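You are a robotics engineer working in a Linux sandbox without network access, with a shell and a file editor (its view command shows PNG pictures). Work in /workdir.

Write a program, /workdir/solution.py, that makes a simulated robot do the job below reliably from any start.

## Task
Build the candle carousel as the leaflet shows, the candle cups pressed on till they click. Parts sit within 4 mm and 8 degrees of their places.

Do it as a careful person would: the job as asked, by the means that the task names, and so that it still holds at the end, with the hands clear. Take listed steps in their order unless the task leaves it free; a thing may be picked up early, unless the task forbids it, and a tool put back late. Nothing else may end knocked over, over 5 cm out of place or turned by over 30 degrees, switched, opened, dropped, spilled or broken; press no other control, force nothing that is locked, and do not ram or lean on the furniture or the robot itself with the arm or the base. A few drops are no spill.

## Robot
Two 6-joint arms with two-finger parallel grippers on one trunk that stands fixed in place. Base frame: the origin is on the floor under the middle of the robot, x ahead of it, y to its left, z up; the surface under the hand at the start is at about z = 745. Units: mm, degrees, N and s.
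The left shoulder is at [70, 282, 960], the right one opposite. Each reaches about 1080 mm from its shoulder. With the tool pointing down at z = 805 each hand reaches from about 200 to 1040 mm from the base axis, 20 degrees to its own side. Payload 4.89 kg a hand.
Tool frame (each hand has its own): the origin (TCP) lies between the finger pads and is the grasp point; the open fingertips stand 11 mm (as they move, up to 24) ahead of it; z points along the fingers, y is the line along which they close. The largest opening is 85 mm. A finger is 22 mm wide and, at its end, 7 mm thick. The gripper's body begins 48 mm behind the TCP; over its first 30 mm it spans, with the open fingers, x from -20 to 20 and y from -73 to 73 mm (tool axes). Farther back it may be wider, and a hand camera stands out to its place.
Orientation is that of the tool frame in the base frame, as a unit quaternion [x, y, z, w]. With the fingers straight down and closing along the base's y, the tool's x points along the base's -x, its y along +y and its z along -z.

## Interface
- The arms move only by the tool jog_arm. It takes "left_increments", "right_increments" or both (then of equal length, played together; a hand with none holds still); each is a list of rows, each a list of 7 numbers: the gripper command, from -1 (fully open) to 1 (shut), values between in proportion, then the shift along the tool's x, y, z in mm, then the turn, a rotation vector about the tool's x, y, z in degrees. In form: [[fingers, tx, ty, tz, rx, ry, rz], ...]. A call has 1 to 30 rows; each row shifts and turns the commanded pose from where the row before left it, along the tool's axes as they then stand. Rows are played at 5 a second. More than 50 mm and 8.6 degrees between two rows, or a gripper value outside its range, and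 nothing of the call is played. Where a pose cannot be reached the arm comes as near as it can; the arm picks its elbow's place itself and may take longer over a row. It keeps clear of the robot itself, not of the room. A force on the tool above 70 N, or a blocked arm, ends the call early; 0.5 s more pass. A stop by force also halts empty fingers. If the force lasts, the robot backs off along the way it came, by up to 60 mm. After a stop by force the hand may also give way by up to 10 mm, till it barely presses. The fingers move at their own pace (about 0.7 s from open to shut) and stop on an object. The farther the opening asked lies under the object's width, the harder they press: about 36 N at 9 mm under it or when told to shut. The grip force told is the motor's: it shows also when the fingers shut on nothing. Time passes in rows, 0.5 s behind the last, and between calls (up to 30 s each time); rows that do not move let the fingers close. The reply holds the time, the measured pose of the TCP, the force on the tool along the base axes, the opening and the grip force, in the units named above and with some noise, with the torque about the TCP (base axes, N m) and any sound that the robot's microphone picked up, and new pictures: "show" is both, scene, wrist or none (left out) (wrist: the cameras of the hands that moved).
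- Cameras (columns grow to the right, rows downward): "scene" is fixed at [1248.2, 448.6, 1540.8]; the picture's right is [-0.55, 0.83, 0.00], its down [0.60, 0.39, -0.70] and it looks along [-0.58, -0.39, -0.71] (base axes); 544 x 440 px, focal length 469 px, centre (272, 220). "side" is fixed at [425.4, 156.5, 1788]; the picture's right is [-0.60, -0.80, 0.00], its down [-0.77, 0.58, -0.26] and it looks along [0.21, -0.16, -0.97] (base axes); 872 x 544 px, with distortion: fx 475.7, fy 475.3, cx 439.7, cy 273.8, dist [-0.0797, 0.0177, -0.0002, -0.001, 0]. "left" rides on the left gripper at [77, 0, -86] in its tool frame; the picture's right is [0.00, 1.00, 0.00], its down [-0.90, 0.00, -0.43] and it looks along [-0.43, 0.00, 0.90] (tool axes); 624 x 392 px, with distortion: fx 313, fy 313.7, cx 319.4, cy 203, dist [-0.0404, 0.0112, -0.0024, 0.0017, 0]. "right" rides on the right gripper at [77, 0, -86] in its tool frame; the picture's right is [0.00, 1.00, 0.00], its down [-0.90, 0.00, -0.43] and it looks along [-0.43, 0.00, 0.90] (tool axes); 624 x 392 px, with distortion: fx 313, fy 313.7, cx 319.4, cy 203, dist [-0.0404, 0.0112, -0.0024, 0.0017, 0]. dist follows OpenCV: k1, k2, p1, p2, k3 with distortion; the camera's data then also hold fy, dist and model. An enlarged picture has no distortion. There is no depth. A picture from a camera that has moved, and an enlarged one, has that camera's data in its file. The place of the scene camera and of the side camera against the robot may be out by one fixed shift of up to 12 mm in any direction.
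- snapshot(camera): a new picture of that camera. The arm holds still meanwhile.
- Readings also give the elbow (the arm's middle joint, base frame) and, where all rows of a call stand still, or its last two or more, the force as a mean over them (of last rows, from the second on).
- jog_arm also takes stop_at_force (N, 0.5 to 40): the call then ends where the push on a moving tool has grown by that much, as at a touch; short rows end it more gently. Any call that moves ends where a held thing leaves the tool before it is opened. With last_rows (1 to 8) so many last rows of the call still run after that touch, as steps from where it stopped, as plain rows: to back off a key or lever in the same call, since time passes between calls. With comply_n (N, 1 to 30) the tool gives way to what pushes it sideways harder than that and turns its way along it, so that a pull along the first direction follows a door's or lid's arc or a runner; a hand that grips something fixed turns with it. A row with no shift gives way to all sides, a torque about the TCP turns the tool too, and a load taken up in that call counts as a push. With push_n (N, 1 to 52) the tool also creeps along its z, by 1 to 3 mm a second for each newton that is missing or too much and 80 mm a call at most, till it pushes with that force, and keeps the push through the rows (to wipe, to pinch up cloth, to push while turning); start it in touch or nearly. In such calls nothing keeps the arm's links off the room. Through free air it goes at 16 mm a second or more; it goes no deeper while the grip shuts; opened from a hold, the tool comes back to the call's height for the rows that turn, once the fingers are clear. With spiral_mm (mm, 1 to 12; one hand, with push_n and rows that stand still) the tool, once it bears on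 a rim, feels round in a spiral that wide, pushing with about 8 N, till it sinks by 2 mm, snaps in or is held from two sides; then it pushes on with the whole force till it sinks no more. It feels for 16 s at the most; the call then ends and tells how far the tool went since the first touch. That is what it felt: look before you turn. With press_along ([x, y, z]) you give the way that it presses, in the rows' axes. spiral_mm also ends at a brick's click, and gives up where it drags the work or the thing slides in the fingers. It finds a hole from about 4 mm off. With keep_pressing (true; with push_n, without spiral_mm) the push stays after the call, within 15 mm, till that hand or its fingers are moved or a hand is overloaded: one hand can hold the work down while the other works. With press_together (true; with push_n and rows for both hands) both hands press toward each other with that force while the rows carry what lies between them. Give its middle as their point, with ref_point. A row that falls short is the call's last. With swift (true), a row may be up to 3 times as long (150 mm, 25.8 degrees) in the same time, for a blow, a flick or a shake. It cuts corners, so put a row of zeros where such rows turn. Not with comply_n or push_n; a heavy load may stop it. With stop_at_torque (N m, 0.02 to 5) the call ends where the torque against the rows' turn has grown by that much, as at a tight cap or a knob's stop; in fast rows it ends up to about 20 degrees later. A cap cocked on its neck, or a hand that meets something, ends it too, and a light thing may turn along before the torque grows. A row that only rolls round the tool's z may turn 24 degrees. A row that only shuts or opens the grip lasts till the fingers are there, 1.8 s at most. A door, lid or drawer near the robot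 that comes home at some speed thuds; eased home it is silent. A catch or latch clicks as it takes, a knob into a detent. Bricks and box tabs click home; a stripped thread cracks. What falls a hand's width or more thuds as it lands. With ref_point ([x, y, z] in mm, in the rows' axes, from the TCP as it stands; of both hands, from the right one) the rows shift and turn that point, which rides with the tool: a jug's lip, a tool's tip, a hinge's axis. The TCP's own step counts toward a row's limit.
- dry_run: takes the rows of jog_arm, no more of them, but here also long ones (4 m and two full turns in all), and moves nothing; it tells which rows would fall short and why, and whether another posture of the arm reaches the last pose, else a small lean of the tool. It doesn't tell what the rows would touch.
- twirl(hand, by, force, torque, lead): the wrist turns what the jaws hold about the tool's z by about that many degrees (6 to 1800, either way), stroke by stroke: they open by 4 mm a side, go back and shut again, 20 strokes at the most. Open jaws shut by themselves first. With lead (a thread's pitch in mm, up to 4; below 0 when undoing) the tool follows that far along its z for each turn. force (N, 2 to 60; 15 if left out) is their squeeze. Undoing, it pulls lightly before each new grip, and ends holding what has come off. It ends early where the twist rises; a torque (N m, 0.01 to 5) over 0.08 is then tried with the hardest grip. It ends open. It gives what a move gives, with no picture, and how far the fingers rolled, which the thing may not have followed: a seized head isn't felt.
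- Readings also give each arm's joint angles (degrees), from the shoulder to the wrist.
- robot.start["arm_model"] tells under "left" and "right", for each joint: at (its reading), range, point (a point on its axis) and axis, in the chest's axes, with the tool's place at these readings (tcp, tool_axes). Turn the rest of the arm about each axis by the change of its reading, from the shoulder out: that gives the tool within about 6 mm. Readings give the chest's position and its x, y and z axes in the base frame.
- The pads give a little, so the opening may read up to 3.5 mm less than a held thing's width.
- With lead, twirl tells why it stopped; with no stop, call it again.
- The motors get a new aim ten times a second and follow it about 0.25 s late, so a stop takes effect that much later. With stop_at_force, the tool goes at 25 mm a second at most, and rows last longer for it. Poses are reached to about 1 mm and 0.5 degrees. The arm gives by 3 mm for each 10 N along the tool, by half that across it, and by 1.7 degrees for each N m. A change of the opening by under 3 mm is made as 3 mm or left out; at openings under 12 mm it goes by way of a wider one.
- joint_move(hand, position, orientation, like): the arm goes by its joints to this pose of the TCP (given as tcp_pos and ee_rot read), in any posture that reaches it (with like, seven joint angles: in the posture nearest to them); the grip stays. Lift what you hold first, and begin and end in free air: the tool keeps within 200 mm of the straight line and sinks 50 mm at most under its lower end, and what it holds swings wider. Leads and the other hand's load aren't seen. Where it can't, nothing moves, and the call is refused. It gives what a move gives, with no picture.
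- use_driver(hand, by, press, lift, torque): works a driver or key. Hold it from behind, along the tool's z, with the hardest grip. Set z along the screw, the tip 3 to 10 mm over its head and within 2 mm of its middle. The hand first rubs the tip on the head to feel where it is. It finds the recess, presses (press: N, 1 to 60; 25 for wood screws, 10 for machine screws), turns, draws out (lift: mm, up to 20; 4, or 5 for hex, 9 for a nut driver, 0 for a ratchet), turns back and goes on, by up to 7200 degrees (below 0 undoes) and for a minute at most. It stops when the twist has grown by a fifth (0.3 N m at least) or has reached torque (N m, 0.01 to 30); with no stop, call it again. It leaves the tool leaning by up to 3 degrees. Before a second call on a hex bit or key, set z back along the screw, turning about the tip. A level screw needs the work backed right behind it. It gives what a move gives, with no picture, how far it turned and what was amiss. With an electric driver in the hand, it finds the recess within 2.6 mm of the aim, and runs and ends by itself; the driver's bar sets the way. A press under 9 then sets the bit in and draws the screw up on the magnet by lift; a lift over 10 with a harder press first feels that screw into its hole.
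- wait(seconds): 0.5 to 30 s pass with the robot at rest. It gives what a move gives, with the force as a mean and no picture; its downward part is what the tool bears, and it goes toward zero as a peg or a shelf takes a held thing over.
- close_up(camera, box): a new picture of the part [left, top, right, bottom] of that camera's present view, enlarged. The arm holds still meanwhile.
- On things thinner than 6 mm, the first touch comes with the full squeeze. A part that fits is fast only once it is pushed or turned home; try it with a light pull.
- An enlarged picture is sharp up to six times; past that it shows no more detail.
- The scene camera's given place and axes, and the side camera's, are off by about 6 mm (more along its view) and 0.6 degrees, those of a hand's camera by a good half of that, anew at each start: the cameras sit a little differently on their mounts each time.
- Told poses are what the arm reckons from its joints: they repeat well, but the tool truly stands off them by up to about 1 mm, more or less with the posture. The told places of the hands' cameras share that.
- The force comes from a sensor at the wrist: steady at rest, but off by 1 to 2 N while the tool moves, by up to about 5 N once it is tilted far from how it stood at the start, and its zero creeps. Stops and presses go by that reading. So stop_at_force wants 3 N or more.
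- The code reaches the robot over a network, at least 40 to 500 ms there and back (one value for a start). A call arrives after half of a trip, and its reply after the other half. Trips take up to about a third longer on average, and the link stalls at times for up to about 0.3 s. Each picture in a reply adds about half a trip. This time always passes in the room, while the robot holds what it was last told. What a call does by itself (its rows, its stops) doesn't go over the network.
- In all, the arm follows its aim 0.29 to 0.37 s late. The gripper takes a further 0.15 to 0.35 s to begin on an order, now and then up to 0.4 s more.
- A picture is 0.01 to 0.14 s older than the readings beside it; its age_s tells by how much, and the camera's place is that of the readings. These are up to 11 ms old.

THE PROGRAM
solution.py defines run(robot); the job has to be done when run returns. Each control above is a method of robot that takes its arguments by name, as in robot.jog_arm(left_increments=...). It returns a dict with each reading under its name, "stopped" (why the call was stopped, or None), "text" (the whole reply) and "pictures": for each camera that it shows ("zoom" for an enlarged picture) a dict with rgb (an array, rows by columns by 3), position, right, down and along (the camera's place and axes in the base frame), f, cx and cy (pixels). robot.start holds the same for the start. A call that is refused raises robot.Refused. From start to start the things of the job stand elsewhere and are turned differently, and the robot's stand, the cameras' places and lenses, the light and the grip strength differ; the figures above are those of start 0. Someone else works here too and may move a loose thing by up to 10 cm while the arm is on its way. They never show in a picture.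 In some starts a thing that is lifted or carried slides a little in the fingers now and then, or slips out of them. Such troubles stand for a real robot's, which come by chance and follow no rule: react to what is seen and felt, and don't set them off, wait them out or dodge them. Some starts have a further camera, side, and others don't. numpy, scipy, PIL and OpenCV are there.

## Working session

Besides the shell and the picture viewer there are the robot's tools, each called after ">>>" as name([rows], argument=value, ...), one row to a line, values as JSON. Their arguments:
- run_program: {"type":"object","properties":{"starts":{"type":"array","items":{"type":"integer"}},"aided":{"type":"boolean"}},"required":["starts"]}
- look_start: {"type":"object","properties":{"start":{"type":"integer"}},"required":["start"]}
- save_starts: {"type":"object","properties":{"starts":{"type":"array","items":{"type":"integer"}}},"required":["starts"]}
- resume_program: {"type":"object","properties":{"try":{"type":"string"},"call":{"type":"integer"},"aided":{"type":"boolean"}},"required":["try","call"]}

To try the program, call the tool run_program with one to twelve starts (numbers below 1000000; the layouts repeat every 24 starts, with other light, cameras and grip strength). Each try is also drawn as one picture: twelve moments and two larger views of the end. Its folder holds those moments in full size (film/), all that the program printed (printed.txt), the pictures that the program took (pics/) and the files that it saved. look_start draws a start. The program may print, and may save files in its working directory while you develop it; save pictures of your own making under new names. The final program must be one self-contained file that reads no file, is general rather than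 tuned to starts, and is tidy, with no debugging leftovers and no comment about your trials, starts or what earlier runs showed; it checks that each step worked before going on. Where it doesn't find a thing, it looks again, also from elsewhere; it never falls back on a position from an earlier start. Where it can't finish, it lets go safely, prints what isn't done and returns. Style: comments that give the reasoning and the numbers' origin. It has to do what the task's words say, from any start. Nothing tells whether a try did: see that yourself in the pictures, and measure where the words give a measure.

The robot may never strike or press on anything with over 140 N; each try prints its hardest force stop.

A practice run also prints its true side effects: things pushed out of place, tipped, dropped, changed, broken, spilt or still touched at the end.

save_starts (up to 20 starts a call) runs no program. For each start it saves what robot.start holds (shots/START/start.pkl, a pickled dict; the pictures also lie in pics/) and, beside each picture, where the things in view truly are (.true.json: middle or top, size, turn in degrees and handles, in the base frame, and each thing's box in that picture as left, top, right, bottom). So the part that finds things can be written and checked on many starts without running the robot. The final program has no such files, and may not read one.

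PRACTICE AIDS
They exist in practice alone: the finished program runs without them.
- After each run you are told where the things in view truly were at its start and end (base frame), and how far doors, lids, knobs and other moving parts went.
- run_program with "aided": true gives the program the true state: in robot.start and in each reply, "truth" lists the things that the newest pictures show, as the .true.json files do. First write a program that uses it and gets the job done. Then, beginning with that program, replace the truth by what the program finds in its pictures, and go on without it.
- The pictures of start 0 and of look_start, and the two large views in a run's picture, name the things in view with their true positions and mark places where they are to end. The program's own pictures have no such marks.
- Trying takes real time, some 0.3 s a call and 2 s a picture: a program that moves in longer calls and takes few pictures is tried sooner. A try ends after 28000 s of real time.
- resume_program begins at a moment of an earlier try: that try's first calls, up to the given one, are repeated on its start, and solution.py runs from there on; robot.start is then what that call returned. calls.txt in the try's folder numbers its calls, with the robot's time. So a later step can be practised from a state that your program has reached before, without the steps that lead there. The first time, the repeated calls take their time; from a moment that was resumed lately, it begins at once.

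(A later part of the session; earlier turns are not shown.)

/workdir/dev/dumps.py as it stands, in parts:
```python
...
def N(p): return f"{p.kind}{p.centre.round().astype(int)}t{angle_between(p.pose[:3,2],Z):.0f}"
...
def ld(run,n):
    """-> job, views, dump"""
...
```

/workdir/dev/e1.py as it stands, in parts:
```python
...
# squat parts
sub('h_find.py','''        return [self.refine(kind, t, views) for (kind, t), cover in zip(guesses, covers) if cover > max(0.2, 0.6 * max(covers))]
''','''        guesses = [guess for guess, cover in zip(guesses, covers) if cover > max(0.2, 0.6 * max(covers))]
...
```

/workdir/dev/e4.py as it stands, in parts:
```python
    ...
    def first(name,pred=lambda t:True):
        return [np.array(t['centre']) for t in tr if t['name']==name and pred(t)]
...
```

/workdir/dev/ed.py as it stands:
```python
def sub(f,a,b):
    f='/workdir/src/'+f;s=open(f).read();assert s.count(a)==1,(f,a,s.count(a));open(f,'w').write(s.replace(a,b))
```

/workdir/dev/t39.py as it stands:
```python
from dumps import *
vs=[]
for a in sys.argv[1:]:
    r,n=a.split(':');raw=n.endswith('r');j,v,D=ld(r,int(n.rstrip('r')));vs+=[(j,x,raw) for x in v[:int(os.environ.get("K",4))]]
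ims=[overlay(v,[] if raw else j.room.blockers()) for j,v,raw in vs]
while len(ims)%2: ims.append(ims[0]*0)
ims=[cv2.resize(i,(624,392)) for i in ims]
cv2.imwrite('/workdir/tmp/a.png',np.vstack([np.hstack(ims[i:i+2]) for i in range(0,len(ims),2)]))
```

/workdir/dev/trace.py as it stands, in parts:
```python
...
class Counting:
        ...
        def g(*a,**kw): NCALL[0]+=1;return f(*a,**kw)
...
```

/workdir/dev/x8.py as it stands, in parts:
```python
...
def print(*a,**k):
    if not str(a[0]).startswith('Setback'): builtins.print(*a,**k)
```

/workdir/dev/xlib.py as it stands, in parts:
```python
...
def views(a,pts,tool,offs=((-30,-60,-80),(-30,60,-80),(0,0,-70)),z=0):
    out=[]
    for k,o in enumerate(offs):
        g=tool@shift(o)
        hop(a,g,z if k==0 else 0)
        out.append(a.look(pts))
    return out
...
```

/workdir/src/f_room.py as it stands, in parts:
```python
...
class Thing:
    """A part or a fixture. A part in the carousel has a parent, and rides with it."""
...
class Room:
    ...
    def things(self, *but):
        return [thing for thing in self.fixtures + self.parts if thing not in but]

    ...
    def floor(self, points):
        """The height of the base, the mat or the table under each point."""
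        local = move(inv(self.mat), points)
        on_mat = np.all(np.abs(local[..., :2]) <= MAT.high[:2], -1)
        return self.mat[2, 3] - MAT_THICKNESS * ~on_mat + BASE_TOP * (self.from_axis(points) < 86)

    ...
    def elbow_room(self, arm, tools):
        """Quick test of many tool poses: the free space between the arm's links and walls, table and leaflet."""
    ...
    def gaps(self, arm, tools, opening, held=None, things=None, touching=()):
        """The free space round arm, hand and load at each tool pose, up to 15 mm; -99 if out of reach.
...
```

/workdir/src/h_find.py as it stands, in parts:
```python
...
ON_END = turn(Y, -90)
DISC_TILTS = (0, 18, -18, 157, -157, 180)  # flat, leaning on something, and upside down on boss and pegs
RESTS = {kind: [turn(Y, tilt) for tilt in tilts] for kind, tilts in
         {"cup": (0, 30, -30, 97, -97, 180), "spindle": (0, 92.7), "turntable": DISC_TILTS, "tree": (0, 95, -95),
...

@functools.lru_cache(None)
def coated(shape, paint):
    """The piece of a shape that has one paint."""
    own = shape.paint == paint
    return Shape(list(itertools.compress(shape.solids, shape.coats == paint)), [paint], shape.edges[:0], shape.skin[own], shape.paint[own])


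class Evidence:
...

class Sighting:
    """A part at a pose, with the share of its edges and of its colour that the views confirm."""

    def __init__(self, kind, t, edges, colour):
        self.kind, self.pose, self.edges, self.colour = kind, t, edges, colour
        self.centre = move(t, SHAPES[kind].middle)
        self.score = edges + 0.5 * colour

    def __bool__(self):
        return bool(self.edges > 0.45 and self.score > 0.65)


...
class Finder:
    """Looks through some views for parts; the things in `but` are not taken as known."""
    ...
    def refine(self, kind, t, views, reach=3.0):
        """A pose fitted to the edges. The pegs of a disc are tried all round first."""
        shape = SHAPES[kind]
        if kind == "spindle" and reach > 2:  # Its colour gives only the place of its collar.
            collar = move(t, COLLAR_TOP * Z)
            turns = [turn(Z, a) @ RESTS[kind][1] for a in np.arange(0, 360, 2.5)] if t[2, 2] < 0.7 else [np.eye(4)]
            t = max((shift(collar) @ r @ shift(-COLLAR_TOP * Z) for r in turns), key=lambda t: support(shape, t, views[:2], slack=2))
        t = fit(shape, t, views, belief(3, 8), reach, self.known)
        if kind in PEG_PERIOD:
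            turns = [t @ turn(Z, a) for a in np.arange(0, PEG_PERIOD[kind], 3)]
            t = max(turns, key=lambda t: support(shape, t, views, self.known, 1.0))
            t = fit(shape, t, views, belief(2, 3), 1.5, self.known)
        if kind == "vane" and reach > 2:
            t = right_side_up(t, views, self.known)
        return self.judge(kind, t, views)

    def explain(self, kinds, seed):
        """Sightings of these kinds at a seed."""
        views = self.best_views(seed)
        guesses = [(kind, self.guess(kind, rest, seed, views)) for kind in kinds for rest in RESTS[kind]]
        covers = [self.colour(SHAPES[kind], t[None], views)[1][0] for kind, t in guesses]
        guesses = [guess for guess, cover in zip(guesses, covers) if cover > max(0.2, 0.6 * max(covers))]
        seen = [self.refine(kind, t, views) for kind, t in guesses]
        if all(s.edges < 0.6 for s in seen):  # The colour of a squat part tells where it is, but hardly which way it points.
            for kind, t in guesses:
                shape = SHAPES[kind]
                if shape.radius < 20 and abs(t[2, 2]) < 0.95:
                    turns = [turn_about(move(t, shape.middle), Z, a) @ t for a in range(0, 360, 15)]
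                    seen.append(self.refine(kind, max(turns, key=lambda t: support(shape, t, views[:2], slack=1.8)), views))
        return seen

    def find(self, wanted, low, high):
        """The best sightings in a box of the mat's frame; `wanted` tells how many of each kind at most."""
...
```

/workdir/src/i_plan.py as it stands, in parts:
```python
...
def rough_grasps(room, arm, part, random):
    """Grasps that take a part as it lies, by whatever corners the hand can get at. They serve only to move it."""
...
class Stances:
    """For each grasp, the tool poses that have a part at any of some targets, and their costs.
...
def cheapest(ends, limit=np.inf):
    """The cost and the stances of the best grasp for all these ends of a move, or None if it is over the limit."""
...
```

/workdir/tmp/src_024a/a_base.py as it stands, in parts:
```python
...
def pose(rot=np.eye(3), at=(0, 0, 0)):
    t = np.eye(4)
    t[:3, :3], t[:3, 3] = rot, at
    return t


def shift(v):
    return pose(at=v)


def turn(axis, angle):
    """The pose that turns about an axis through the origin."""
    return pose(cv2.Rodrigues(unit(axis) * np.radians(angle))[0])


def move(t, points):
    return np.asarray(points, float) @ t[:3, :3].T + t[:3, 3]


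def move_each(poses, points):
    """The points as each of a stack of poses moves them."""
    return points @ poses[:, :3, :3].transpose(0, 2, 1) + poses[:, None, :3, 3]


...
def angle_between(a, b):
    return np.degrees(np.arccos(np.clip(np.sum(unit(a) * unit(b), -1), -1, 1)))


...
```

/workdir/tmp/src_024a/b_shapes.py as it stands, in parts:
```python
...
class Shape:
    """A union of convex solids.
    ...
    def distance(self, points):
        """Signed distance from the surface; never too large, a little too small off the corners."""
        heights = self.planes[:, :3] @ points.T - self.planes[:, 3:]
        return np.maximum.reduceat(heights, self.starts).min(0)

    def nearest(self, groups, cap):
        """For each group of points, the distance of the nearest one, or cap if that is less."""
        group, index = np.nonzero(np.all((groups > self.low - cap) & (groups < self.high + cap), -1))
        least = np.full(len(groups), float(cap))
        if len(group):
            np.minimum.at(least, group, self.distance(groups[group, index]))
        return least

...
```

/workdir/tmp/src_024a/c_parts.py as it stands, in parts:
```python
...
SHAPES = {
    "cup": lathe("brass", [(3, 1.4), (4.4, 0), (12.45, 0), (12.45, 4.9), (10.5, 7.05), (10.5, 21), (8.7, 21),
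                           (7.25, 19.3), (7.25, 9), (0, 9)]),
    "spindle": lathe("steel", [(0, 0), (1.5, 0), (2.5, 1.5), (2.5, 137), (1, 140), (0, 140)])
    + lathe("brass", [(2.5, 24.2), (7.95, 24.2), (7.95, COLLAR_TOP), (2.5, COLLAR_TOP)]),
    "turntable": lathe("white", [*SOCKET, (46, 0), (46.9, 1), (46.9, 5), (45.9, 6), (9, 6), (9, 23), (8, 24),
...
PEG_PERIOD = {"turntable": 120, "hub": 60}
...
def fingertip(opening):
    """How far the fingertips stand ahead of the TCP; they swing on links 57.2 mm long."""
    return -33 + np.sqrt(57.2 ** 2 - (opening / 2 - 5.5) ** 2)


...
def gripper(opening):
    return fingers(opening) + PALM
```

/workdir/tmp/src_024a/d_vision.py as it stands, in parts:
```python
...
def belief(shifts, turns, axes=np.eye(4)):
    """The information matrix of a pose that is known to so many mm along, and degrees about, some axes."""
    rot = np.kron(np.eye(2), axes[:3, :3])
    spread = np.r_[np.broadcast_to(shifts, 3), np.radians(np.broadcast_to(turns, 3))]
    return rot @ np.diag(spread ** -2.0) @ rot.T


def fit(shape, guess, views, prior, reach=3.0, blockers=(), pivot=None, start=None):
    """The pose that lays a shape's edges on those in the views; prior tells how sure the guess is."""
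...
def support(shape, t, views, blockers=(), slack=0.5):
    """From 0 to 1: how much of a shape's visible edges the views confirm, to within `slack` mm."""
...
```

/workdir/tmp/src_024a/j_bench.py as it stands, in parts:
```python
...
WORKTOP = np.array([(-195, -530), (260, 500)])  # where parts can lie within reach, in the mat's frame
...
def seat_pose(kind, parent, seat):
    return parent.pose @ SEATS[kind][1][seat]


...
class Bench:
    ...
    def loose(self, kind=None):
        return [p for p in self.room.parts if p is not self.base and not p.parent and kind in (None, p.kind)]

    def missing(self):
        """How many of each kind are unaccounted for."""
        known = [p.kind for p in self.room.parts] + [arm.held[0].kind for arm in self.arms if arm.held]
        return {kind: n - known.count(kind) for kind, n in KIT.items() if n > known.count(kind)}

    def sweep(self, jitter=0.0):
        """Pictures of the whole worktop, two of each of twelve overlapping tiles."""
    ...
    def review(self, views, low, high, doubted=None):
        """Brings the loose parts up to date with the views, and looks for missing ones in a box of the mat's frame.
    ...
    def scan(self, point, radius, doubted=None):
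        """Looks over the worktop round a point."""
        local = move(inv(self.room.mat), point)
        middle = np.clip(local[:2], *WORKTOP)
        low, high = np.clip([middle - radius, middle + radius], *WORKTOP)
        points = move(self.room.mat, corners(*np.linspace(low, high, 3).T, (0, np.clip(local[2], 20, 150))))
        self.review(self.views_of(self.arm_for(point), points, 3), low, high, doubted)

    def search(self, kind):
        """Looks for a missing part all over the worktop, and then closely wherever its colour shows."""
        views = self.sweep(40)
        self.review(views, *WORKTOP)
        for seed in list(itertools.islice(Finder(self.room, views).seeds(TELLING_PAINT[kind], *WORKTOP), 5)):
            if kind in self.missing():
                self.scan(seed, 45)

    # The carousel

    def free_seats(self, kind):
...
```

```bash
cd /workdir; for s in 264 265 267 271 274; do echo "== $s"; grep "INJECTED\|!! \|GAVE\|shove plan\|ROUGH" runs/025_start$s/log.txt | grep -v "has slipped" | sed 's/close.*tilts/tilts/' | cut -c1-135 | awk '{k=$3$4$5$6$7; if(k!=l) print; l=k}' | head -44; done
```

```text
== 264
  278   67   INJECTED cup [774.6  53.6 827.4] axis 73 edge 179
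  460   88   INJECTED cup [810.6 244.7 911.7] axis 255 edge 215
  505   96   INJECTED cup [775.1 276.3 842.2] axis 289 edge 179
  543   98   INJECTED cup [841.5 125.9 948.4] axis 140 edge 246
  709  107   INJECTED turntable [768.6 -28.9 973. ] axis 47 edge 173
  768  144    shove plan ('left', array([54.1, 20.5, 19.4]), array([-0.2, -0.6, -0.7]), array([-47. , -17.1,   0. ])) 0.5s
  786  144   !! Setback a turntable lay where no grasp gets at it
  839  154   INJECTED turntable [744.8   5.4 950.4] axis 67 edge 149
  872  165    shove plan None 4.6s
  872  165   !! Setback a turntable lay where no grasp gets at it
  897  171    shove plan None 4.6s
  897  171   !! Setback a turntable lay where no grasp gets at it
  924  178    shove plan None 4.6s
  924  178   !! Setback a turntable lay where no grasp gets at it
  952  184    shove plan None 4.5s
  952  184   !! Setback a turntable lay where no grasp gets at it
  980  191    shove plan None 4.2s
  980  191   !! Setback a turntable lay where no grasp gets at it
 1005  196    shove plan ('left', array([-11.2,  62.7,   6.9]), array([ 0.,  0., -1.]), array([  8.7, -49.2,   0. ])) 4.0s
 1024  196   !! Setback a turntable lay where no grasp gets at it
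 1097  223   INJECTED turntable [ 766.3 -102.   941.6] axis 93 edge 170
 1147  249  GAVE UP turntable the tries for the next part are used up ['turntable[ 767 -150  766]t180']
== 265
  548   77   INJECTED tree [836.6 -34.6 913.9] axis 33 edge 241
  636   98   plan tree[ 862 -127  764]t103 right ROUGH tilts 27 78 target 1 of 8 0.9s
  657   98   !! Setback the fingers have not shut squarely on a tree
  881  122   INJECTED candle [795.9  78.6 970.5] axis 93 edge 200
  981  136   INJECTED candle [768.8  19.4 942.3] axis 54 edge 173
 1095  150   INJECTED hub [793.7 -83.3 986.2] axis 73 edge 198
 1421  188   !! Impasse a hub is nowhere to be found
 1421  188  GAVE UP hub a hub is nowhere to be found []
== 267
  461   69   INJECTED turntable [807.4 -13.5 962.7] axis 4 edge 212
  520   99    shove plan ('left', array([-40.9,  40.6,  10.4]), array([ 0.7, -0.4, -0.6]), array([ 38.3, -32.1,   0. ])) 0.5s
  541   99   !! Setback a turntable lay where no grasp gets at it
  683  127   INJECTED tree [ 791.1 -149.8  901.6] axis 138 edge 195
  814  137   INJECTED tree [742.1  95.4 955.4] axis 129 edge 146
 1001  152   INJECTED tree [ 762.  -184.4  870.9] axis 178 edge 166
 1122  165   INJECTED tree [ 750.8 -225.5  850.1] axis 221 edge 155
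 1231  181   INJECTED tree [ 800.6 -192.4  921.9] axis 179 edge 205
 1597  214   INJECTED vane [ 735.2 -310.7  847.3] axis 307 edge 139
 1634  216   INJECTED vane [ 761.1 -266.9  915.8] axis 259 edge 165
 1725  222   INJECTED vane [ 836.5 -160.3 1028.9] axis 149 edge 241
 1780  234   INJECTED vane [ 837.2 -160.1 1028.2] axis 149 edge 241
 1820  250   plan vane[ 897 -124  760]t154 right ROUGH tilts 13 53 target 14 of 384 2.1s
 2077  278   INJECTED vane [ 868.    56.1 1016.2] axis 90 edge 272
 2112  292   plan vane[944 317 756]t33 left ROUGH tilts 0 9 target 3 of 384 0.6s
 2231  310    shove plan ('left', array([ 11.2, -50.7,   0.6]), array([ 0.3, -0.3, -0.9]), array([ 3.5, 19.7,  0. ])) 2.0s
 2252  310   !! Setback a vane lay where no grasp gets at it
 2282  320    shove plan ('left', array([-11. , -23.5,   2.3]), array([ 0.1, -0.6, -0.8]), array([17.5, 30.3,  0. ])) 2.6s
 2301  320   !! Setback a vane lay where no grasp gets at it
 2330  335    shove plan None 7.8s
 2330  335   !! Setback a vane lay where no grasp gets at it
 2355  343    shove plan None 5.8s
 2355  343   !! Setback a vane lay where no grasp gets at it
 2376  353    shove plan None 5.9s
 2376  353   !! Setback a vane lay where no grasp gets at it
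 2400  361    shove plan ('left', array([-11. , -49.5,   5.4]), array([ 0.5, -0.4, -0.8]), array([10. , 17.3,  0. ])) 5.3s
 2424  361   !! Setback a vane lay where no grasp gets at it
 2456  375    shove plan None 7.0s
 2456  375   !! Setback a vane lay where no grasp gets at it
 2481  385    shove plan None 6.6s
 2481  385   !! Setback a vane lay where no grasp gets at it
 2506  395    shove plan None 6.5s
 2506  395   !! Setback a vane lay where no grasp gets at it
 2528  406    shove plan None 6.7s
 2528  406   !! Setback a vane lay where no grasp gets at it
 2552  417    shove plan None 7.6s
 2552  417   !! Setback a vane lay where no grasp gets at it
 2552  417  GAVE UP vane the tries for the next part are used up ['vane[985 139 751]t27']
 2609  425   INJECTED finial [813.8 -10.4 962.9] axis 4 edge 218
 2644  467   plan finial[752 -58 780]t103 right ROUGH tilts 57 9 target 3 of 96 13.1s
 2702  468   INJECTED finial [ 765.3 -231.2  841.7] axis 222 edge 169
 2764  475   INJECTED finial [ 673.  -258.9  774.4] axis 282 edge 77
 2766  475   !! Setback a finial has twisted in the fingers
== 271
  283   69   INJECTED cup [ 866.9  174.8 1007.2] axis 193 edge 272
  374   73   INJECTED cup [773.2 -74.9 850. ] axis 74 edge 178
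  416   75   INJECTED cup [773.6 -76.7 859.2] axis 75 edge 179
  464   78   INJECTED cup [833.7 139.4 958.6] axis 152 edge 239
  680   89   INJECTED tree [729.  90. 889.] axis 129 edge 134
  735   95   INJECTED tree [822.2  55.  921.1] axis 68 edge 227
  764  110   plan tree[870  42 782]t103 left ROUGH tilts 0 0 target 7 of 96 5.3s
  798  111   INJECTED tree [773.1 312.5 835.9] axis 326 edge 179
  819  116   plan tree[820 367 764]t103 left ROUGH tilts 0 0 target 5 of 96 1.9s
  846  116   INJECTED tree [799.9 335.8 852.3] axis 348 edge 205
  860  124   plan tree[841 298 766]t90 left ROUGH tilts 0 0 target 8 of 96 2.5s
  937  127   INJECTED tree [778.8  -9.4 963.8] axis 31 edge 184
 1056  136   INJECTED tree [826.2  16.8 894.1] axis 33 edge 231
 1175  145   INJECTED tree [ 800.2 -157.1  920.8] axis 146 edge 205
 1299  155   INJECTED tree [ 720.2 -193.7  869. ] axis 203 edge 125
 1696  187   !! Impasse a tree is nowhere to be found
 1696  187  GAVE UP tree a tree is nowhere to be found []
 2017  206   INJECTED vane [ 837.9 -109.  1029.9] axis 101 edge 243
 2049  220   plan vane[ 740 -112  761]t26 right ROUGH tilts 13 15 target 3 of 384 1.7s
 2152  233   plan vane[ 919 -173  760]t31 right ROUGH tilts 13 16 target 3 of 384 1.4s
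 2216  236   INJECTED vane [ 736.5 -256.1  846.7] axis 255 edge 142
 2259  238   INJECTED vane [ 780.7 -183.7  924.9] axis 175 edge 186
 2477  261   INJECTED vane [795.6 150.9 913.7] axis 163 edge 201
== 274
  220   58   INJECTED cup [735.2   8.8 851.8] axis 77 edge 140
  357   64   INJECTED cup [835.1 125.8 972.8] axis 139 edge 240
  450   73   INJECTED cup [839.8 121.5 991.6] axis 136 edge 245
  471   80   plan cup[881 252 765]t93 left ROUGH tilts 13 56 target 4 of 104 1.5s
  492   80   !! Setback the fingers have not shut squarely on a cup
  510   86   plan cup[881 251 765]t93 left ROUGH tilts 13 55 target 4 of 104 1.4s
  531   86   !! Setback the fingers have not shut squarely on a cup
  550   92   plan cup[872 256 765]t93 left ROUGH tilts 13 72 target 41 of 104 1.3s
  624   95   INJECTED cup [774.1 -75.6 863.6] axis 74 edge 179
  669   98   INJECTED cup [826.5 114.  960.1] axis 126 edge 231
  696  110   plan cup[817 117 765]t93 left ROUGH tilts 27 42 target 1 of 104 2.7s
  853  123    shove plan ('left', array([ -9.1, -59.9,   6.1]), array([ 0., -0., -1.]), array([ 6.1, 34.5,  0. ])) 4.2s
  872  123   !! Setback a turntable lay where no grasp gets at it
  910  147    shove plan None 5.3s
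  910  147   !! Setback a turntable lay where no grasp gets at it
  927  154    shove plan None 5.6s
  927  154   !! Setback a turntable lay where no grasp gets at it
  944  161    shove plan None 5.7s
  944  161   !! Setback a turntable lay where no grasp gets at it
  961  168    shove plan None 5.2s
  961  168   !! Setback a turntable lay where no grasp gets at it
  978  175    shove plan None 5.7s
  978  175   !! Setback a turntable lay where no grasp gets at it
  996  182    shove plan None 5.8s
  996  182   !! Setback a turntable lay where no grasp gets at it
 1013  190    shove plan None 6.2s
 1013  190   !! Setback a turntable lay where no grasp gets at it
 1031  198    shove plan None 6.5s
 1031  198   !! Setback a turntable lay where no grasp gets at it
 1050  205    shove plan None 6.0s
 1050  205   !! Setback a turntable lay where no grasp gets at it
 1067  213    shove plan None 5.9s
 1067  213   !! Setback a turntable lay where no grasp gets at it
 1085  220    shove plan None 6.1s
 1085  220   !! Setback a turntable lay where no grasp gets at it
 1085  220  GAVE UP turntable the tries for the next part are used up ['turntable[768 343 749]t180']
```

```bash
cd /workdir/dev; export OMP_NUM_THREADS=1 OPENBLAS_NUM_THREADS=1; awk '/INJECTED hub/{p=1} p' ../runs/025_start265/log.txt | grep -v TEXT | cut -c1-110 | head -20; awk '$1>2077 && $1<2340' ../runs/025_start267/log.txt | grep "review\|plan\|PLAN\|shove" | cut -c1-170 | head -30;  awk '$1>709 && $1<900' ../runs/025_start264/log.txt | grep "review\|plan\|PLAN\|shove\|put" | sed 's/moved.*//' | cut -c1-190 | head -24
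```

```text
 1095  150   INJECTED hub [793.7 -83.3 986.2] axis 73 edge 198
 1097  150   !! Setback a hub has slipped out of the fingers
 1097  150  > recover a hub has slipped out of the fingers
 1097  150   > inspect 
 1106  150    follow base True [-0.2 -0.3 -0.   0.   0.   0.2] yaw 0 
 1106  150    follow spindle True [-0.8 -0.2  0.2  0.1  1.  -0. ] yaw -0 
 1106  151    sits spindle True [-0.5 -0.   0.2][-0.9  0.5  0.1]
 1106  154    follow turntable True [ 0.2  0.7 -0.   0.2  0.   2.8] yaw 58 
 1106  155    sits turntable True [0.2 0.1 1. ][ -1.2   0.2 108.1]
 1106  155    sits tree True [ 0.2 -0.5 -0.2][-0.6 -0.7 -7.4]
 1106  155    sits tree True [ 0.1 -0.2  0.1][-0.2 -0.2 -8. ]
 1106  156    sits tree True [ 0.2 -0.6  0.6][-1.2 -0.5  4.1]
 1106  156    sits candle True [-0.9 -0.5 -0.9][  0.    0.7 -12.1]
 1106  156    sits candle True [-0.8 -0.2 -0.2][0.1 0.1 9.2]
 1117  157    follow cup True [ 0.1  0.5  0.  -1.  -0.4  0. ] yaw 0 
 1117  157    sits candle True [-1.3 -0.6 -0.6][-3.4  1.4  0.3]
 1117  157    verified candle[775 -76 813]t1
 1117  157   > scan [793.7 -83.3 986.3] 130
 1124  158    review d084 3 gone [] new [] moved [('vane[ 863 -182  763]t34', [3.0, 1.0, -1.0, 5.0, -9.0, -4.0
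 1124  158  > fetch hub d085 call 627
 2105  290    review d158 3 gone [] new ['vane[968  90 751]t9'] moved [] missing {}
 2112  290   review d160 3 gone [] new [] moved [] missing {}
 2112  290   NO PLAN vane[944 317 756]t33 2 0.1s
 2112  292   plan vane[944 317 756]t33 left ROUGH close [0.  0.9 0.5] dir [ 0.3  0.5 -0.8] cost 4.4 tip [2.4 3.7 0.8] w 17.4 30 tilts 0 9 target 3 of 384 0.6s
 2158  293   review d165 3 gone [] new [] moved [('vane[769 310 763]t14', [-2.0, -1.0, 3.0, -1.0, -14.0, -3.0])] missing {}
 2158  293   plan vane[769 310 763]t14 left  close [-0.  1. -0.] dir [-0.  0. -1.] cost 2.1 tip [-0.   0.   4.5] w 11.1 24 tilts 14 3 target 0 of 2 0.2s
 2221  302   review d170 3 gone [] new [] moved [] missing {}
 2221  302   NO PLAN vane[968  90 752]t9 1 0.1s
 2221  304   NO PLAN vane[968  90 752]t9 384 0.7s
 2221  304   NO PLAN vane[968  90 752]t9 384 0.2s
 2221  305   NO PLAN vane[968  90 752]t9 96 0.4s
 2231  305   review d172 3 gone [] new [] moved [] missing {}
 2231  305   NO PLAN vane[968  90 752]t9 1 0.1s
 2231  307   NO PLAN vane[968  90 752]t9 384 0.7s
 2231  308   NO PLAN vane[968  90 752]t9 384 0.2s
 2231  308   NO PLAN vane[968  90 752]t9 96 0.4s
 2231  308   > shove vane[968  90 752]t9 d173
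 2231  310    shove plan ('left', array([ 11.2, -50.7,   0.6]), array([ 0.3, -0.3, -0.9]), array([ 3.5, 19.7,  0. ])) 2.0s
 2265  311    review d174 3 gone [] new ['vane[964 107 754]t1'] moved [] missing {}
 2273  312   review d176 3 gone [] new [] moved [] missing {}
 2273  312   NO PLAN vane[964 107 753]t1 1 0.1s
 2273  314   NO PLAN vane[964 107 753]t1 384 0.6s
 2273  314   NO PLAN vane[964 107 753]t1 384 0.2s
 2273  314   NO PLAN vane[964 107 753]t1 96 0.4s
 2282  315   review d178 3 gone [] new [] moved [] missing {}
 2282  315   NO PLAN vane[965 106 753]t1 1 0.1s
 2282  316   NO PLAN vane[965 106 753]t1 384 0.6s
 2282  317   NO PLAN vane[965 106 753]t1 384 0.2s
 2282  317   NO PLAN vane[965 106 753]t1 96 0.4s
 2282  317   > shove vane[965 106 753]t1 d179
  726  141    review d056 3 gone [] new ['turntable[769  18 784]t158'] 
  762  142   review d058 3 gone [] new [] 
  762  142   NO PLAN turntable[769  18 783]t158 1 0.0s
  762  142   NO PLAN turntable[769  18 783]t158 192 0.1s
  762  142   NO PLAN turntable[769  18 783]t158 84 0.1s
  768  143   review d060 3 gone [] new [] 
  768  143   NO PLAN turntable[769  19 783]t158 1 0.0s
  768  143   NO PLAN turntable[769  19 783]t158 192 0.1s
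  768  143   NO PLAN turntable[769  19 783]t158 84 0.1s
  768  143   > shove turntable[769  19 783]t158 d061
  768  144    shove plan ('left', array([54.1, 20.5, 19.4]), array([-0.2, -0.6, -0.7]), array([-47. , -17.1,   0. ])) 0.5s
  804  151    review d062 3 gone [] new ['turntable[749   5 784]t0'] 
  816  152   review d064 3 gone [] new [] 
  816  153   plan turntable[749   5 784]t0 left  close [ 0.9  0.5 -0. ] dir [ 0.3 -0.4 -0.9] cost 2.2 tip [ 3.9 -6.8 12.5] w 18.0 31 tilts 30 30 target 0 of 1 1.9s
  856  158    review d065 3 gone [] new ['turntable[748   5 767]t178'] 
  866  159   review d067 3 gone [] new [] 
  866  159   NO PLAN turntable[749   5 766]t180 1 0.0s
  866  159   NO PLAN turntable[749   5 766]t180 192 0.0s
  866  159   NO PLAN turntable[749   5 766]t180 96 0.0s
  872  160   review d069 3 gone [] new [] 
  872  160   NO PLAN turntable[749   5 766]t180 1 0.0s
  872  160   NO PLAN turntable[749   5 766]t180 192 0.0s
  872  160   NO PLAN turntable[749   5 766]t180 96 0.0s
  872  160   > shove turntable[749   5 766]t180 d070
```

```bash
cd /workdir/dev; export OMP_NUM_THREADS=1 OPENBLAS_NUM_THREADS=1; K=2 python3 t39.py 025_start265:84 025_start267:160 025_start267:170 025_start264:58
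```

```text
(no output)
```

View /workdir/tmp/a.png

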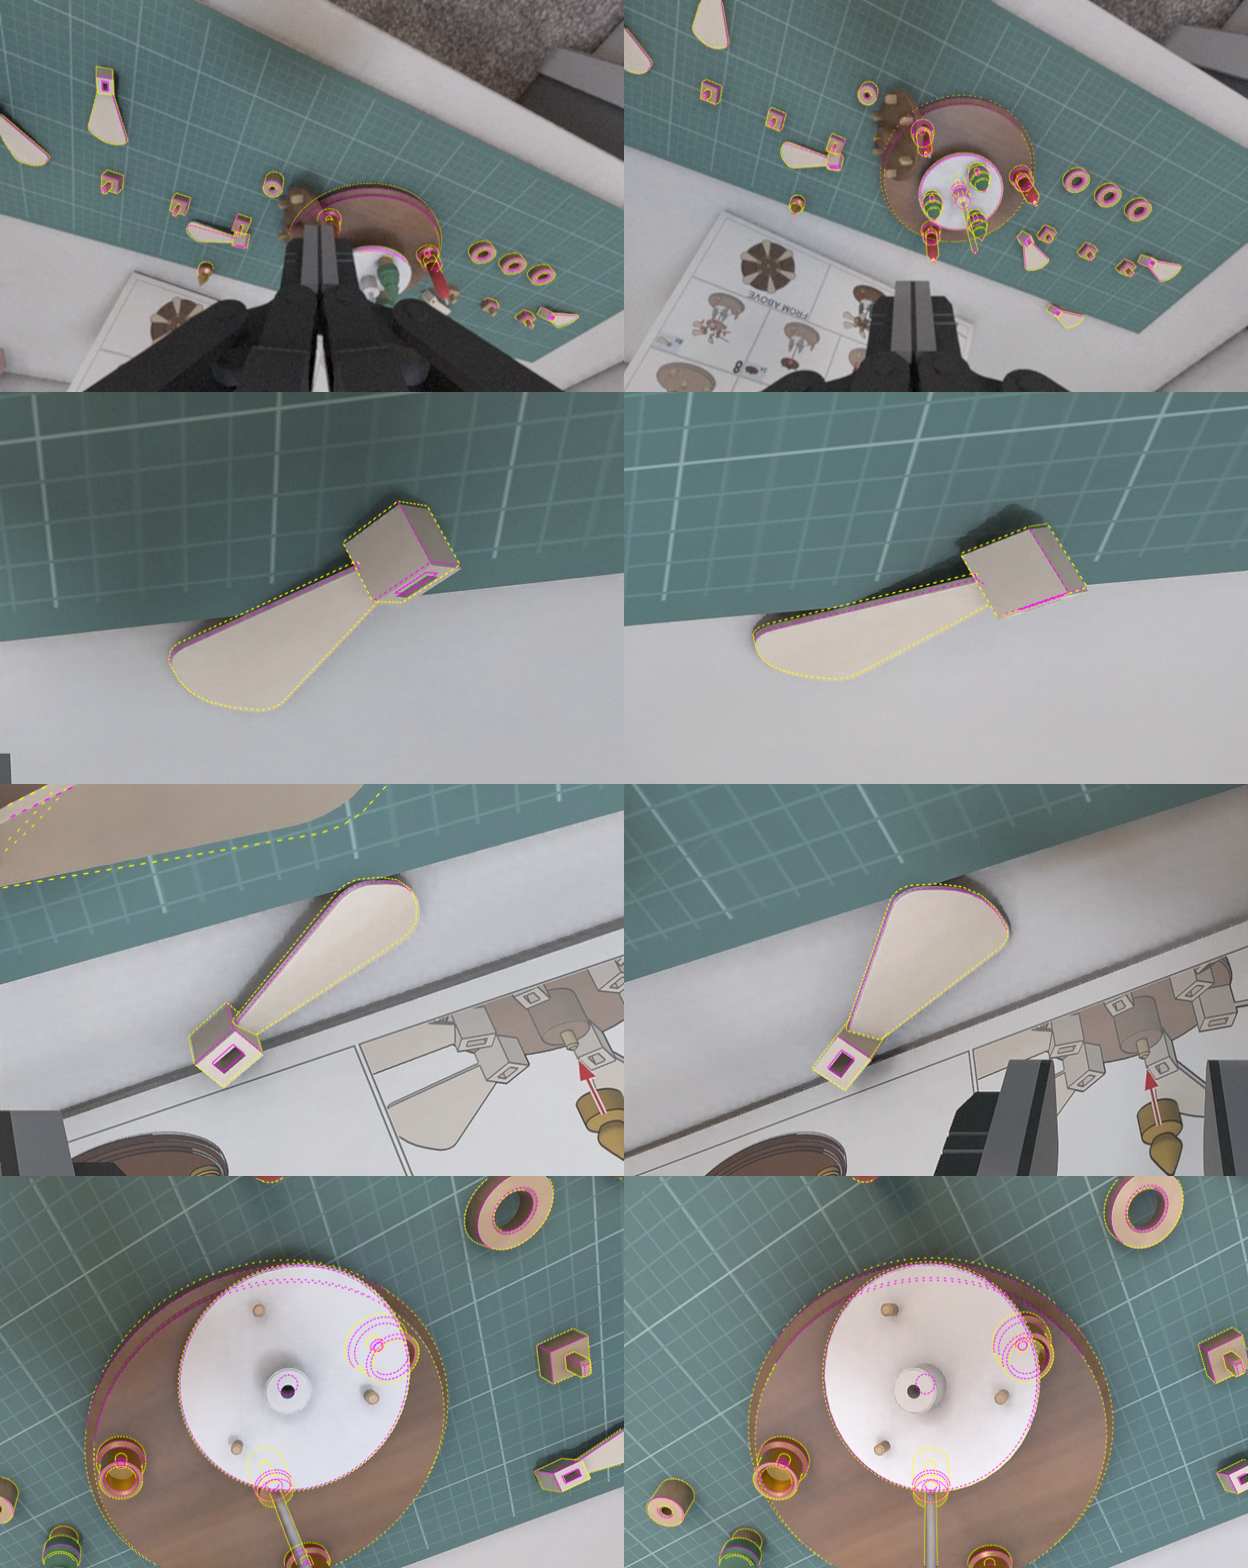

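```bash
cd /workdir/dev; export OMP_NUM_THREADS=1 OPENBLAS_NUM_THREADS=1; sed -n '/^def find_leaflet/,$p' ../src/g_layout.py; sed -n '/^def support/,/^def [a-z]*_/p' ../src/d_vision.py | head -30; python3 - <<'EOF'
from dumps import *
j,v,D=ld('025_start267',173);room=j.room;p=j.loose('vane')[0]
print(move(inv(room.mat),room.leaflet.corners).round(), move(inv(room.mat),p.pose[:3,3]), room.leaflet.distance(move(p.pose,p.shape.corners)).min())
for arm in j.ready:
    o=rough_grasps(room,arm,p,j.random);T=np.array([p.pose@inv(g.hold) for g in o]).reshape(-1,4,4);print(len(o),np.sort([room.leaflet.nearest(move_each(t[None],gripper(g.opening).points),15)[0] for t,g in zip(T,o)])[::-10].round())
EOF
```

```text
def find_leaflet(views, mat):
    """The room that the leaflet and its easel take up, or None. Its print gives points on its plane."""
    points = move(inv(mat), np.vstack([np.zeros((0, 3))] + [stereo_points(*two) for two in itertools.combinations(views, 2)]))
    points = points[np.all((points > [140, -450, 15]) & (points < [550, 450, 300]), 1)]
    if len(points) < 60:
        return None
    a, b, c = points[np.random.default_rng(0).integers(len(points), size=(3, 200))]
    normals = unit(np.cross(b - a, c - a))
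    flat = (np.abs(normals @ points.T - np.sum(normals * a, 1, keepdims=True)) < 3) & (np.abs(normals[:, 2:] - 0.5) < 0.3)
    points = points[flat[flat.sum(1).argmax()]]
    if len(points) < 50:
        return None
    middle = points.mean(0)
    normal = np.linalg.svd(points - middle, full_matrices=False)[2][2]
    side = unit(np.cross(Z, normal))
    up = np.cross(normal, side) * np.sign(np.cross(normal, side)[2])
    foot = middle - up * (middle[2] + MAT_THICKNESS) / up[2]
    # The sheet is 420 mm wide and reaches 305 mm up the slope; the print ends 10 mm short of its sides.
    first, last = np.percentile((points - foot) @ side, [0.5, 99.5])
    ends = (min(last + 10 - 420, first - 10), max(first - 10 + 420, last + 10))
    section = [0 * Z, 305 * up, 200 * unit(up * [1, 1, 0])]
    return hull("white", [foot + end * side + p for end in ends for p in section], 50).placed(mat)
def support(shape, t, views, blockers=(), slack=0.5):
    """From 0 to 1: how much of a shape's visible edges the views confirm, to within `slack` mm."""
    total = confirmed = 0.0
    for view in views:
        edges, weights = visible_edges(shape, t, view, blockers)
        if len(edges) >= 6:
            within = max(slack, 1.2 / view.scale(move(t, shape.middle)))
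            _, _, miss, clear = match_edges(edges, t, view, 2 * within)
            confirmed += np.sum(weights * np.minimum(clear / 0.6, 1) * np.exp(-(miss / within) ** 4))
            total += weights.sum()
    return confirmed / max(total, 10.0)
[[ 191.  211.    0.]
 [ 198.  212.   -9.]
 [ 202.  224.    0.]
 [ 331.  225.  246.]
 [ 339.  225.  244.]
 [ 332.  237.  235.]
 [ 382.  230.    2.]
 [ 369.  240.    2.]
 [ 372.  229.   -9.]
 [ 421. -168.    2.]
 [ 410. -170.   -9.]
 [ 410. -181.    2.]
 [ 236. -186.   -9.]
 [ 229. -187.    0.]
 [ 243. -198.    0.]
 [ 370. -173.  246.]
 [ 377. -173.  244.]
 [ 373. -185.  235.]
 [ 314.  235.  218.]
 [ 206.  224.   29.]
 [ 344.  238.  211.]
 [ 375.  241.   35.]
 [ 333.  237.   -9.]
 [ 234.  227.   -9.]
 [ 388.  195.   -9.]
 [ 419. -133.   -9.]
 [ 220. -152.   -9.]
 [ 189.  175.   -9.]
 [ 380. -184.   -9.]
 [ 268. -195.   -9.]
 [ 340.  190.  255.]
 [ 372. -138.  255.]
 [ 247. -197.   29.]
 [ 355. -187.  218.]
 [ 384. -184.  211.]
 [ 416. -181.   35.]] [193.4   76.1   -8.25] -1.724492452539664
43 [  6.  -1.  -3.  -8. -11.]
4 [2.]
```

```bash
cd /workdir/dev; export OMP_NUM_THREADS=1 OPENBLAS_NUM_THREADS=1; python3 - <<'EOF'
from dumps import *
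j,v,D=ld('025_start267',173);room=j.room;p=j.loose('vane')[0]
for arm in j.ready:
    o=rough_grasps(room,arm,p,j.random)
    S=Stances(room,arm,p,o,[p.pose]);print(arm.name,len(o),np.isfinite(S.totals).any(1).sum(),cheapest([S]))
    for g in o[::3]:
        t=p.pose@inv(g.hold);h=move_each(t[None],gripper(g.opening).points)
        print('  w %.0f'%g.width,g.opening,'tip',move(inv(g.hold),[0,0,fingertip(g.width)]).round(),'dir',t[:3,2].round(1),'x',t[:3,0].round(1),'leaf %.0f'%room.leaflet.nearest(h,15)[0],'ground %.1f'%room.ground.nearest(h,15)[0],'elbow %.0f'%room.elbow_room(arm,t[None])[0],'things %.0f'%room.gaps(arm,t[None],g.opening,things=room.things(p))[0])
EOF
```

```text
left 43 40 None
  w 14 26 tip [-4.  1.  7.] dir [ 0.2 -0.4 -0.9] x [ 0.3 -0.8  0.5] leaf -10 ground 3.2 elbow 60 things -10
  w 13 26 tip [-0.  0.  8.] dir [ 0.2 -0.4 -0.9] x [ 0.5 -0.7  0.4] leaf -9 ground 2.5 elbow 60 things -9
  w 13 26 tip [-7. -1. 10.] dir [ 0.4 -0.2 -0.9] x [-0.5  0.8 -0.4] leaf -6 ground 2.9 elbow 60 things -15
  w 20 32 tip [-4. -6. 10.] dir [ 0.4  0.2 -0.9] x [-0.9  0.1 -0.4] leaf -1 ground 2.8 elbow 60 things -25
  w 15 28 tip [-8. -3.  8.] dir [ 0.4 -0.2 -0.9] x [ 0.6 -0.6  0.4] leaf -8 ground 2.2 elbow 60 things -15
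  w 19 32 tip [-8. -6.  7.] dir [ 0.6 -0.2 -0.7] x [-0.7  0.3 -0.7] leaf -8 ground 2.1 elbow 60 things -14
  w 14 26 tip [ 4. -1. 10.] dir [ 0.4  0.2 -0.9] x [ 0.5 -0.9  0. ] leaf -1 ground 1.1 elbow 60 things -33
  w 14 26 tip [-6. -1. 14.] dir [ 0.6 -0.2 -0.7] x [ 0.4 -0.7  0.6] leaf 2 ground 1.9 elbow 60 things -12
  w 14 22 tip [-8.  1.  8.] dir [ 0.4 -0.2 -0.9] x [ 0.2 -0.9  0.3] leaf -4 ground -0.2 elbow 60 things -16
  w 16 30 tip [-7. -3. 11.] dir [ 0.4  0.2 -0.9] x [ 0.7 -0.6  0.2] leaf -5 ground 1.5 elbow 60 things -25
  w 14 28 tip [-7.  1. 12.] dir [ 0.4 -0.2 -0.9] x [-0.2  0.9 -0.3] leaf -2 ground 2.6 elbow 60 things -14
  w 15 28 tip [-7.  1. 12.] dir [ 0.4 -0.2 -0.9] x [-0.2  0.9 -0.3] leaf -2 ground 2.5 elbow 60 things -14
  w 13 20 tip [-6.  1. 13.] dir [ 0.6 -0.2 -0.7] x [ 0.2 -0.9  0.5] leaf 3 ground 1.3 elbow 60 things -13
  w 12 26 tip [14.  2. 11.] dir [ 0.2 -0.1 -1. ] x [-0.7  0.7 -0.2] leaf 2 ground 7.2 elbow 60 things 2
  w 13 20 tip [13.  2. 10.] dir [ 0.4  0.2 -0.9] x [-0.7  0.7 -0.2] leaf 6 ground 0.4 elbow 60 things -38
right 4 2 None
  w 20 32 tip [-3. -5. 13.] dir [ 0.6  0.3 -0.7] x [-0.8  0.1 -0.6] leaf 0 ground 1.7 elbow 60 things -52
  w 20 34 tip [-5. -4. 13.] dir [ 0.6  0.3 -0.7] x [-0.8  0.3 -0.5] leaf 2 ground -0.9 elbow 60 things -52
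```

```bash
cd /workdir/dev; cat > /tmp/e.py <<'EOF'
from ed import sub
sub('h_find.py','''DISC_TILTS = (0, 18, -18, 157, -157, 180)  # flat, leaning on something, and upside down on boss and pegs
''','''DISC_TILTS = (0, 35, -35, 80)  # Which side is up is told by the boss and the pegs.
''')
sub('h_find.py','''class Sighting:''','''@functools.lru_cache(None)
def crown(disc):
    """A disc with the edges of its boss and pegs alone."""
    return Shape(disc.solids, disc.coats, disc.edges[disc.edges[:, 2] > 7], disc.skin, disc.paint)


class Sighting:''')
sub('h_find.py','''        """A pose fitted to the edges. The pegs of a disc are tried all round first."""''','''        """A pose fitted to the edges. With a reach over 2 mm, other ways round are tried as well."""''')
sub('h_find.py','''            turns = [t @ turn(Z, a) for a in np.arange(0, PEG_PERIOD[kind], 3)]
            t = max(turns, key=lambda t: support(shape, t, views, self.known, 1.0))
            t = fit(shape, t, views, belief(2, 3), 1.5, self.known)
''','''            sides = [self.pegs_fitted(kind, side, views) for side in (t, t @ shift(6 * Z) @ turn(X, 180))[:1 + (reach > 2)]]
            t = max(sides, key=lambda t: self.side_merit(kind, t, views))
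''')
sub('h_find.py','''    def explain(self, kinds, seed):''','''    def pegs_fitted(self, kind, t, views):
        """A disc's pose with its pegs tried all round."""
        turns = [t @ turn(Z, a) for a in np.arange(0, PEG_PERIOD[kind], 4)]
        t = max(turns, key=lambda t: support(crown(SHAPES[kind]), t, views[:2], self.known, 1.2))
        return fit(SHAPES[kind], t, views, belief(2, 3), 1.5, self.known)

    def side_merit(self, kind, t, views):
        """A disc is taken to lie upside down only if no boss and pegs show, and if there is room for them underneath."""
        feet = move(t, SHAPES[kind].corners)
        if np.min(feet[:, 2] - self.room.floor(feet)) < -6:
            return -1.0
        return max(support(crown(SHAPES[kind]), t, views, self.known), 0.3 * (t[2, 2] < -0.5))

    def explain(self, kinds, seed):''')
sub('j_bench.py','''        views = self.sweep(40)
        self.review(views, *WORKTOP)
''','''        views = self.sweep(40)
        self.review(views, *WORKTOP)
        if kind == "spindle":  # Upright in its holder or in the bush, it shows no colour of its own.
            for t in (self.room.fixtures[-1].pose, seat_pose(kind, self.base, 0)):
                if kind in self.missing():
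                    self.room.parts.append(Thing(kind, SHAPES[kind], t))
                    self.scan(self.room.parts[-1].centre, 40, self.room.parts[-1])
''')
EOF
PYTHONPATH=. python3 /tmp/e.py; export OMP_NUM_THREADS=1 OPENBLAS_NUM_THREADS=1; cat > t47.py <<'EOF'
from dumps import *
import lib
_sm=Finder.side_merit;L=[]
def sm(s,k,t,v): r=_sm(s,k,t,v);L.append((k[0],round(float(angle_between(t[:3,2],Z))),round(float(r),2)));return r
Finder.side_merit=sm
for a in sys.argv[1:]:
    r,n=a.split(':');j,v,D=ld(r,int(n));room=j.room;t0=time.time();L.clear()
    room.parts=[p for p in room.parts if p.parent or p.kind not in PEG_PERIOD]
    want={k:1 for k in PEG_PERIOD if k in j.missing()}
    f=Finder(room,v).find(want,D['low'],D['high'])
    print(a,len(v),[(N(Thing(s.kind,SHAPES[s.kind],s.pose)),round(float(s.edges),2),round(float(s.colour),2)) for s in f],len(L),L[:6],'%.0fs'%(time.time()-t0));sys.stdout.flush()
EOF
grep "review d" ../runs/025_start265/log.txt | tail -12 | cut -c1-40 | tr '\n' ';'; (python3 t47.py 025_start265:84 025_start265:86 025_start265:87 025_start265:88 025_start264:56 025_start264:58 025_start264:65 025_start264:67 > ../tmp/o1.txt 2>&1 &); python3 t47.py 023_start241:29 023_start241:31 023_start241:32 025_start269:1 025_start269:34 025_start274:1 025_start271:1; sleep 5; cat ../tmp/o1.txt
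```

```text
  957  136   review d071 3 gone [] new [; 1004  143    review d074 3 gone [] new ; 1010  143   review d076 3 gone [] new [; 1066  147   review d081 3 gone [] new [; 1124  158    review d084 3 gone [] new ; 1185  161    review d086 24 gone [] new; 1199  164     review d087 3 gone [] new; 1260  167    review d088 24 gone [] new; 1323  171    review d089 24 gone [] new; 1395  176    review d090 24 gone [] new; 1411  182     review d091 3 gone [] new; 1421  188     review d092 3 gone [] new;023_start241:29 3 [('turntable[ 859 -102  768]t168', 0.79, 0.59)] 48 [('t', 12, 0.03), ('t', 168, 0.3), ('t', 25, 0.07), ('t', 155, 0.3), ('t', 12, 0.03), ('t', 168, 0.3)] 8s
023_start241:31 24 [('turntable[ 859 -103  767]t168', 0.68, 0.58), ('hub[ 698 -407  770]t1', 0.65, 0.53)] 74 [('h', 1, 0.53), ('h', 180, -1.0), ('h', 7, 0.25), ('h', 174, -1.0), ('h', 19, 0.11), ('h', 162, -1.0)] 15s
023_start241:32 3 [('turntable[ 859 -102  767]t168', 0.75, 0.57)] 6 [('t', 12, 0.04), ('t', 168, 0.3), ('t', 27, 0.06), ('t', 154, 0.3), ('t', 12, 0.04), ('t', 168, 0.3)] 1s
025_start269:1 24 [('hub[ 707 -369  769]t1', 0.68, 0.52), ('turntable[759 375 766]t1', 0.67, 0.44)] 74 [('h', 0, 0.55), ('h', 179, -1.0), ('h', 13, 0.23), ('h', 167, -1.0), ('h', 6, 0.34), ('h', 176, -1.0)] 13s
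025_start269:34 24 [('hub[ 706 -369  770]t0', 0.66, 0.55), ('turntable[759 375 767]t1', 0.7, 0.47)] 86 [('h', 0, 0.55), ('h', 180, -1.0), ('h', 1, 0.54), ('h', 178, -1.0), ('h', 7, 0.27), ('h', 173, -1.0)] 15s
025_start274:1 24 [('turntable[761 314 767]t0', 0.68, 0.51), ('hub[ 689 -372  770]t0', 0.62, 0.53)] 92 [('h', 1, 0.5), ('h', 179, -1.0), ('h', 0, 0.5), ('h', 178, -1.0), ('h', 11, 0.22), ('h', 173, -1.0)] 17s
025_start271:1 24 [('turntable[696 389 766]t1', 0.77, 0.46), ('hub[ 794 -408  770]t0', 0.64, 0.54)] 92 [('h', 0, 0.52), ('h', 180, -1.0), ('h', 18, 0.16), ('h', 161, -1.0), ('h', 14, 0.21), ('h', 169, -1.0)] 15s
025_start265:84 3 [] 8 [('h', 56, 0.43), ('h', 124, 0.3), ('h', 57, 0.43), ('h', 124, 0.3), ('h', 56, 0.43), ('h', 124, 0.3)] 2s
025_start265:86 24 [] 4 [('h', 46, 0.29), ('h', 133, 0.3), ('h', 89, 0.16), ('h', 92, 0.16)] 2s
025_start265:87 3 [] 12 [('h', 39, 0.23), ('h', 142, -1.0), ('h', 89, 0.2), ('h', 91, 0.2), ('h', 32, 0.19), ('h', 148, -1.0)] 2s
025_start265:88 24 [] 0 [] 1s
025_start264:56 3 [('turntable[762  17 800]t22', 0.78, 0.45)] 56 [('t', 22, 0.67), ('t', 158, 0.3), ('t', 22, 0.66), ('t', 158, 0.3), ('t', 22, 0.67), ('t', 158, 0.3)] 11s
025_start264:58 3 [('turntable[763  17 800]t22', 0.74, 0.49)] 54 [('t', 10, 0.11), ('t', 170, -1.0), ('t', 22, 0.7), ('t', 158, 0.3), ('t', 22, 0.7), ('t', 158, 0.3)] 10s
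025_start264:65 3 [('turntable[748   5 784]t1', 0.78, 0.48)] 24 [('t', 1, 0.66), ('t', 178, -1.0), ('t', 28, 0.14), ('t', 152, -1.0), ('t', 27, -1.0), ('t', 152, -1.0)] 4s
025_start264:67 3 [('turntable[749   5 784]t0', 0.8, 0.49)] 36 [('t', 0, 0.73), ('t', 180, -1.0), ('t', 30, 0.1), ('t', 152, -1.0), ('t', 27, -1.0), ('t', 156, -1.0)] 7s
```

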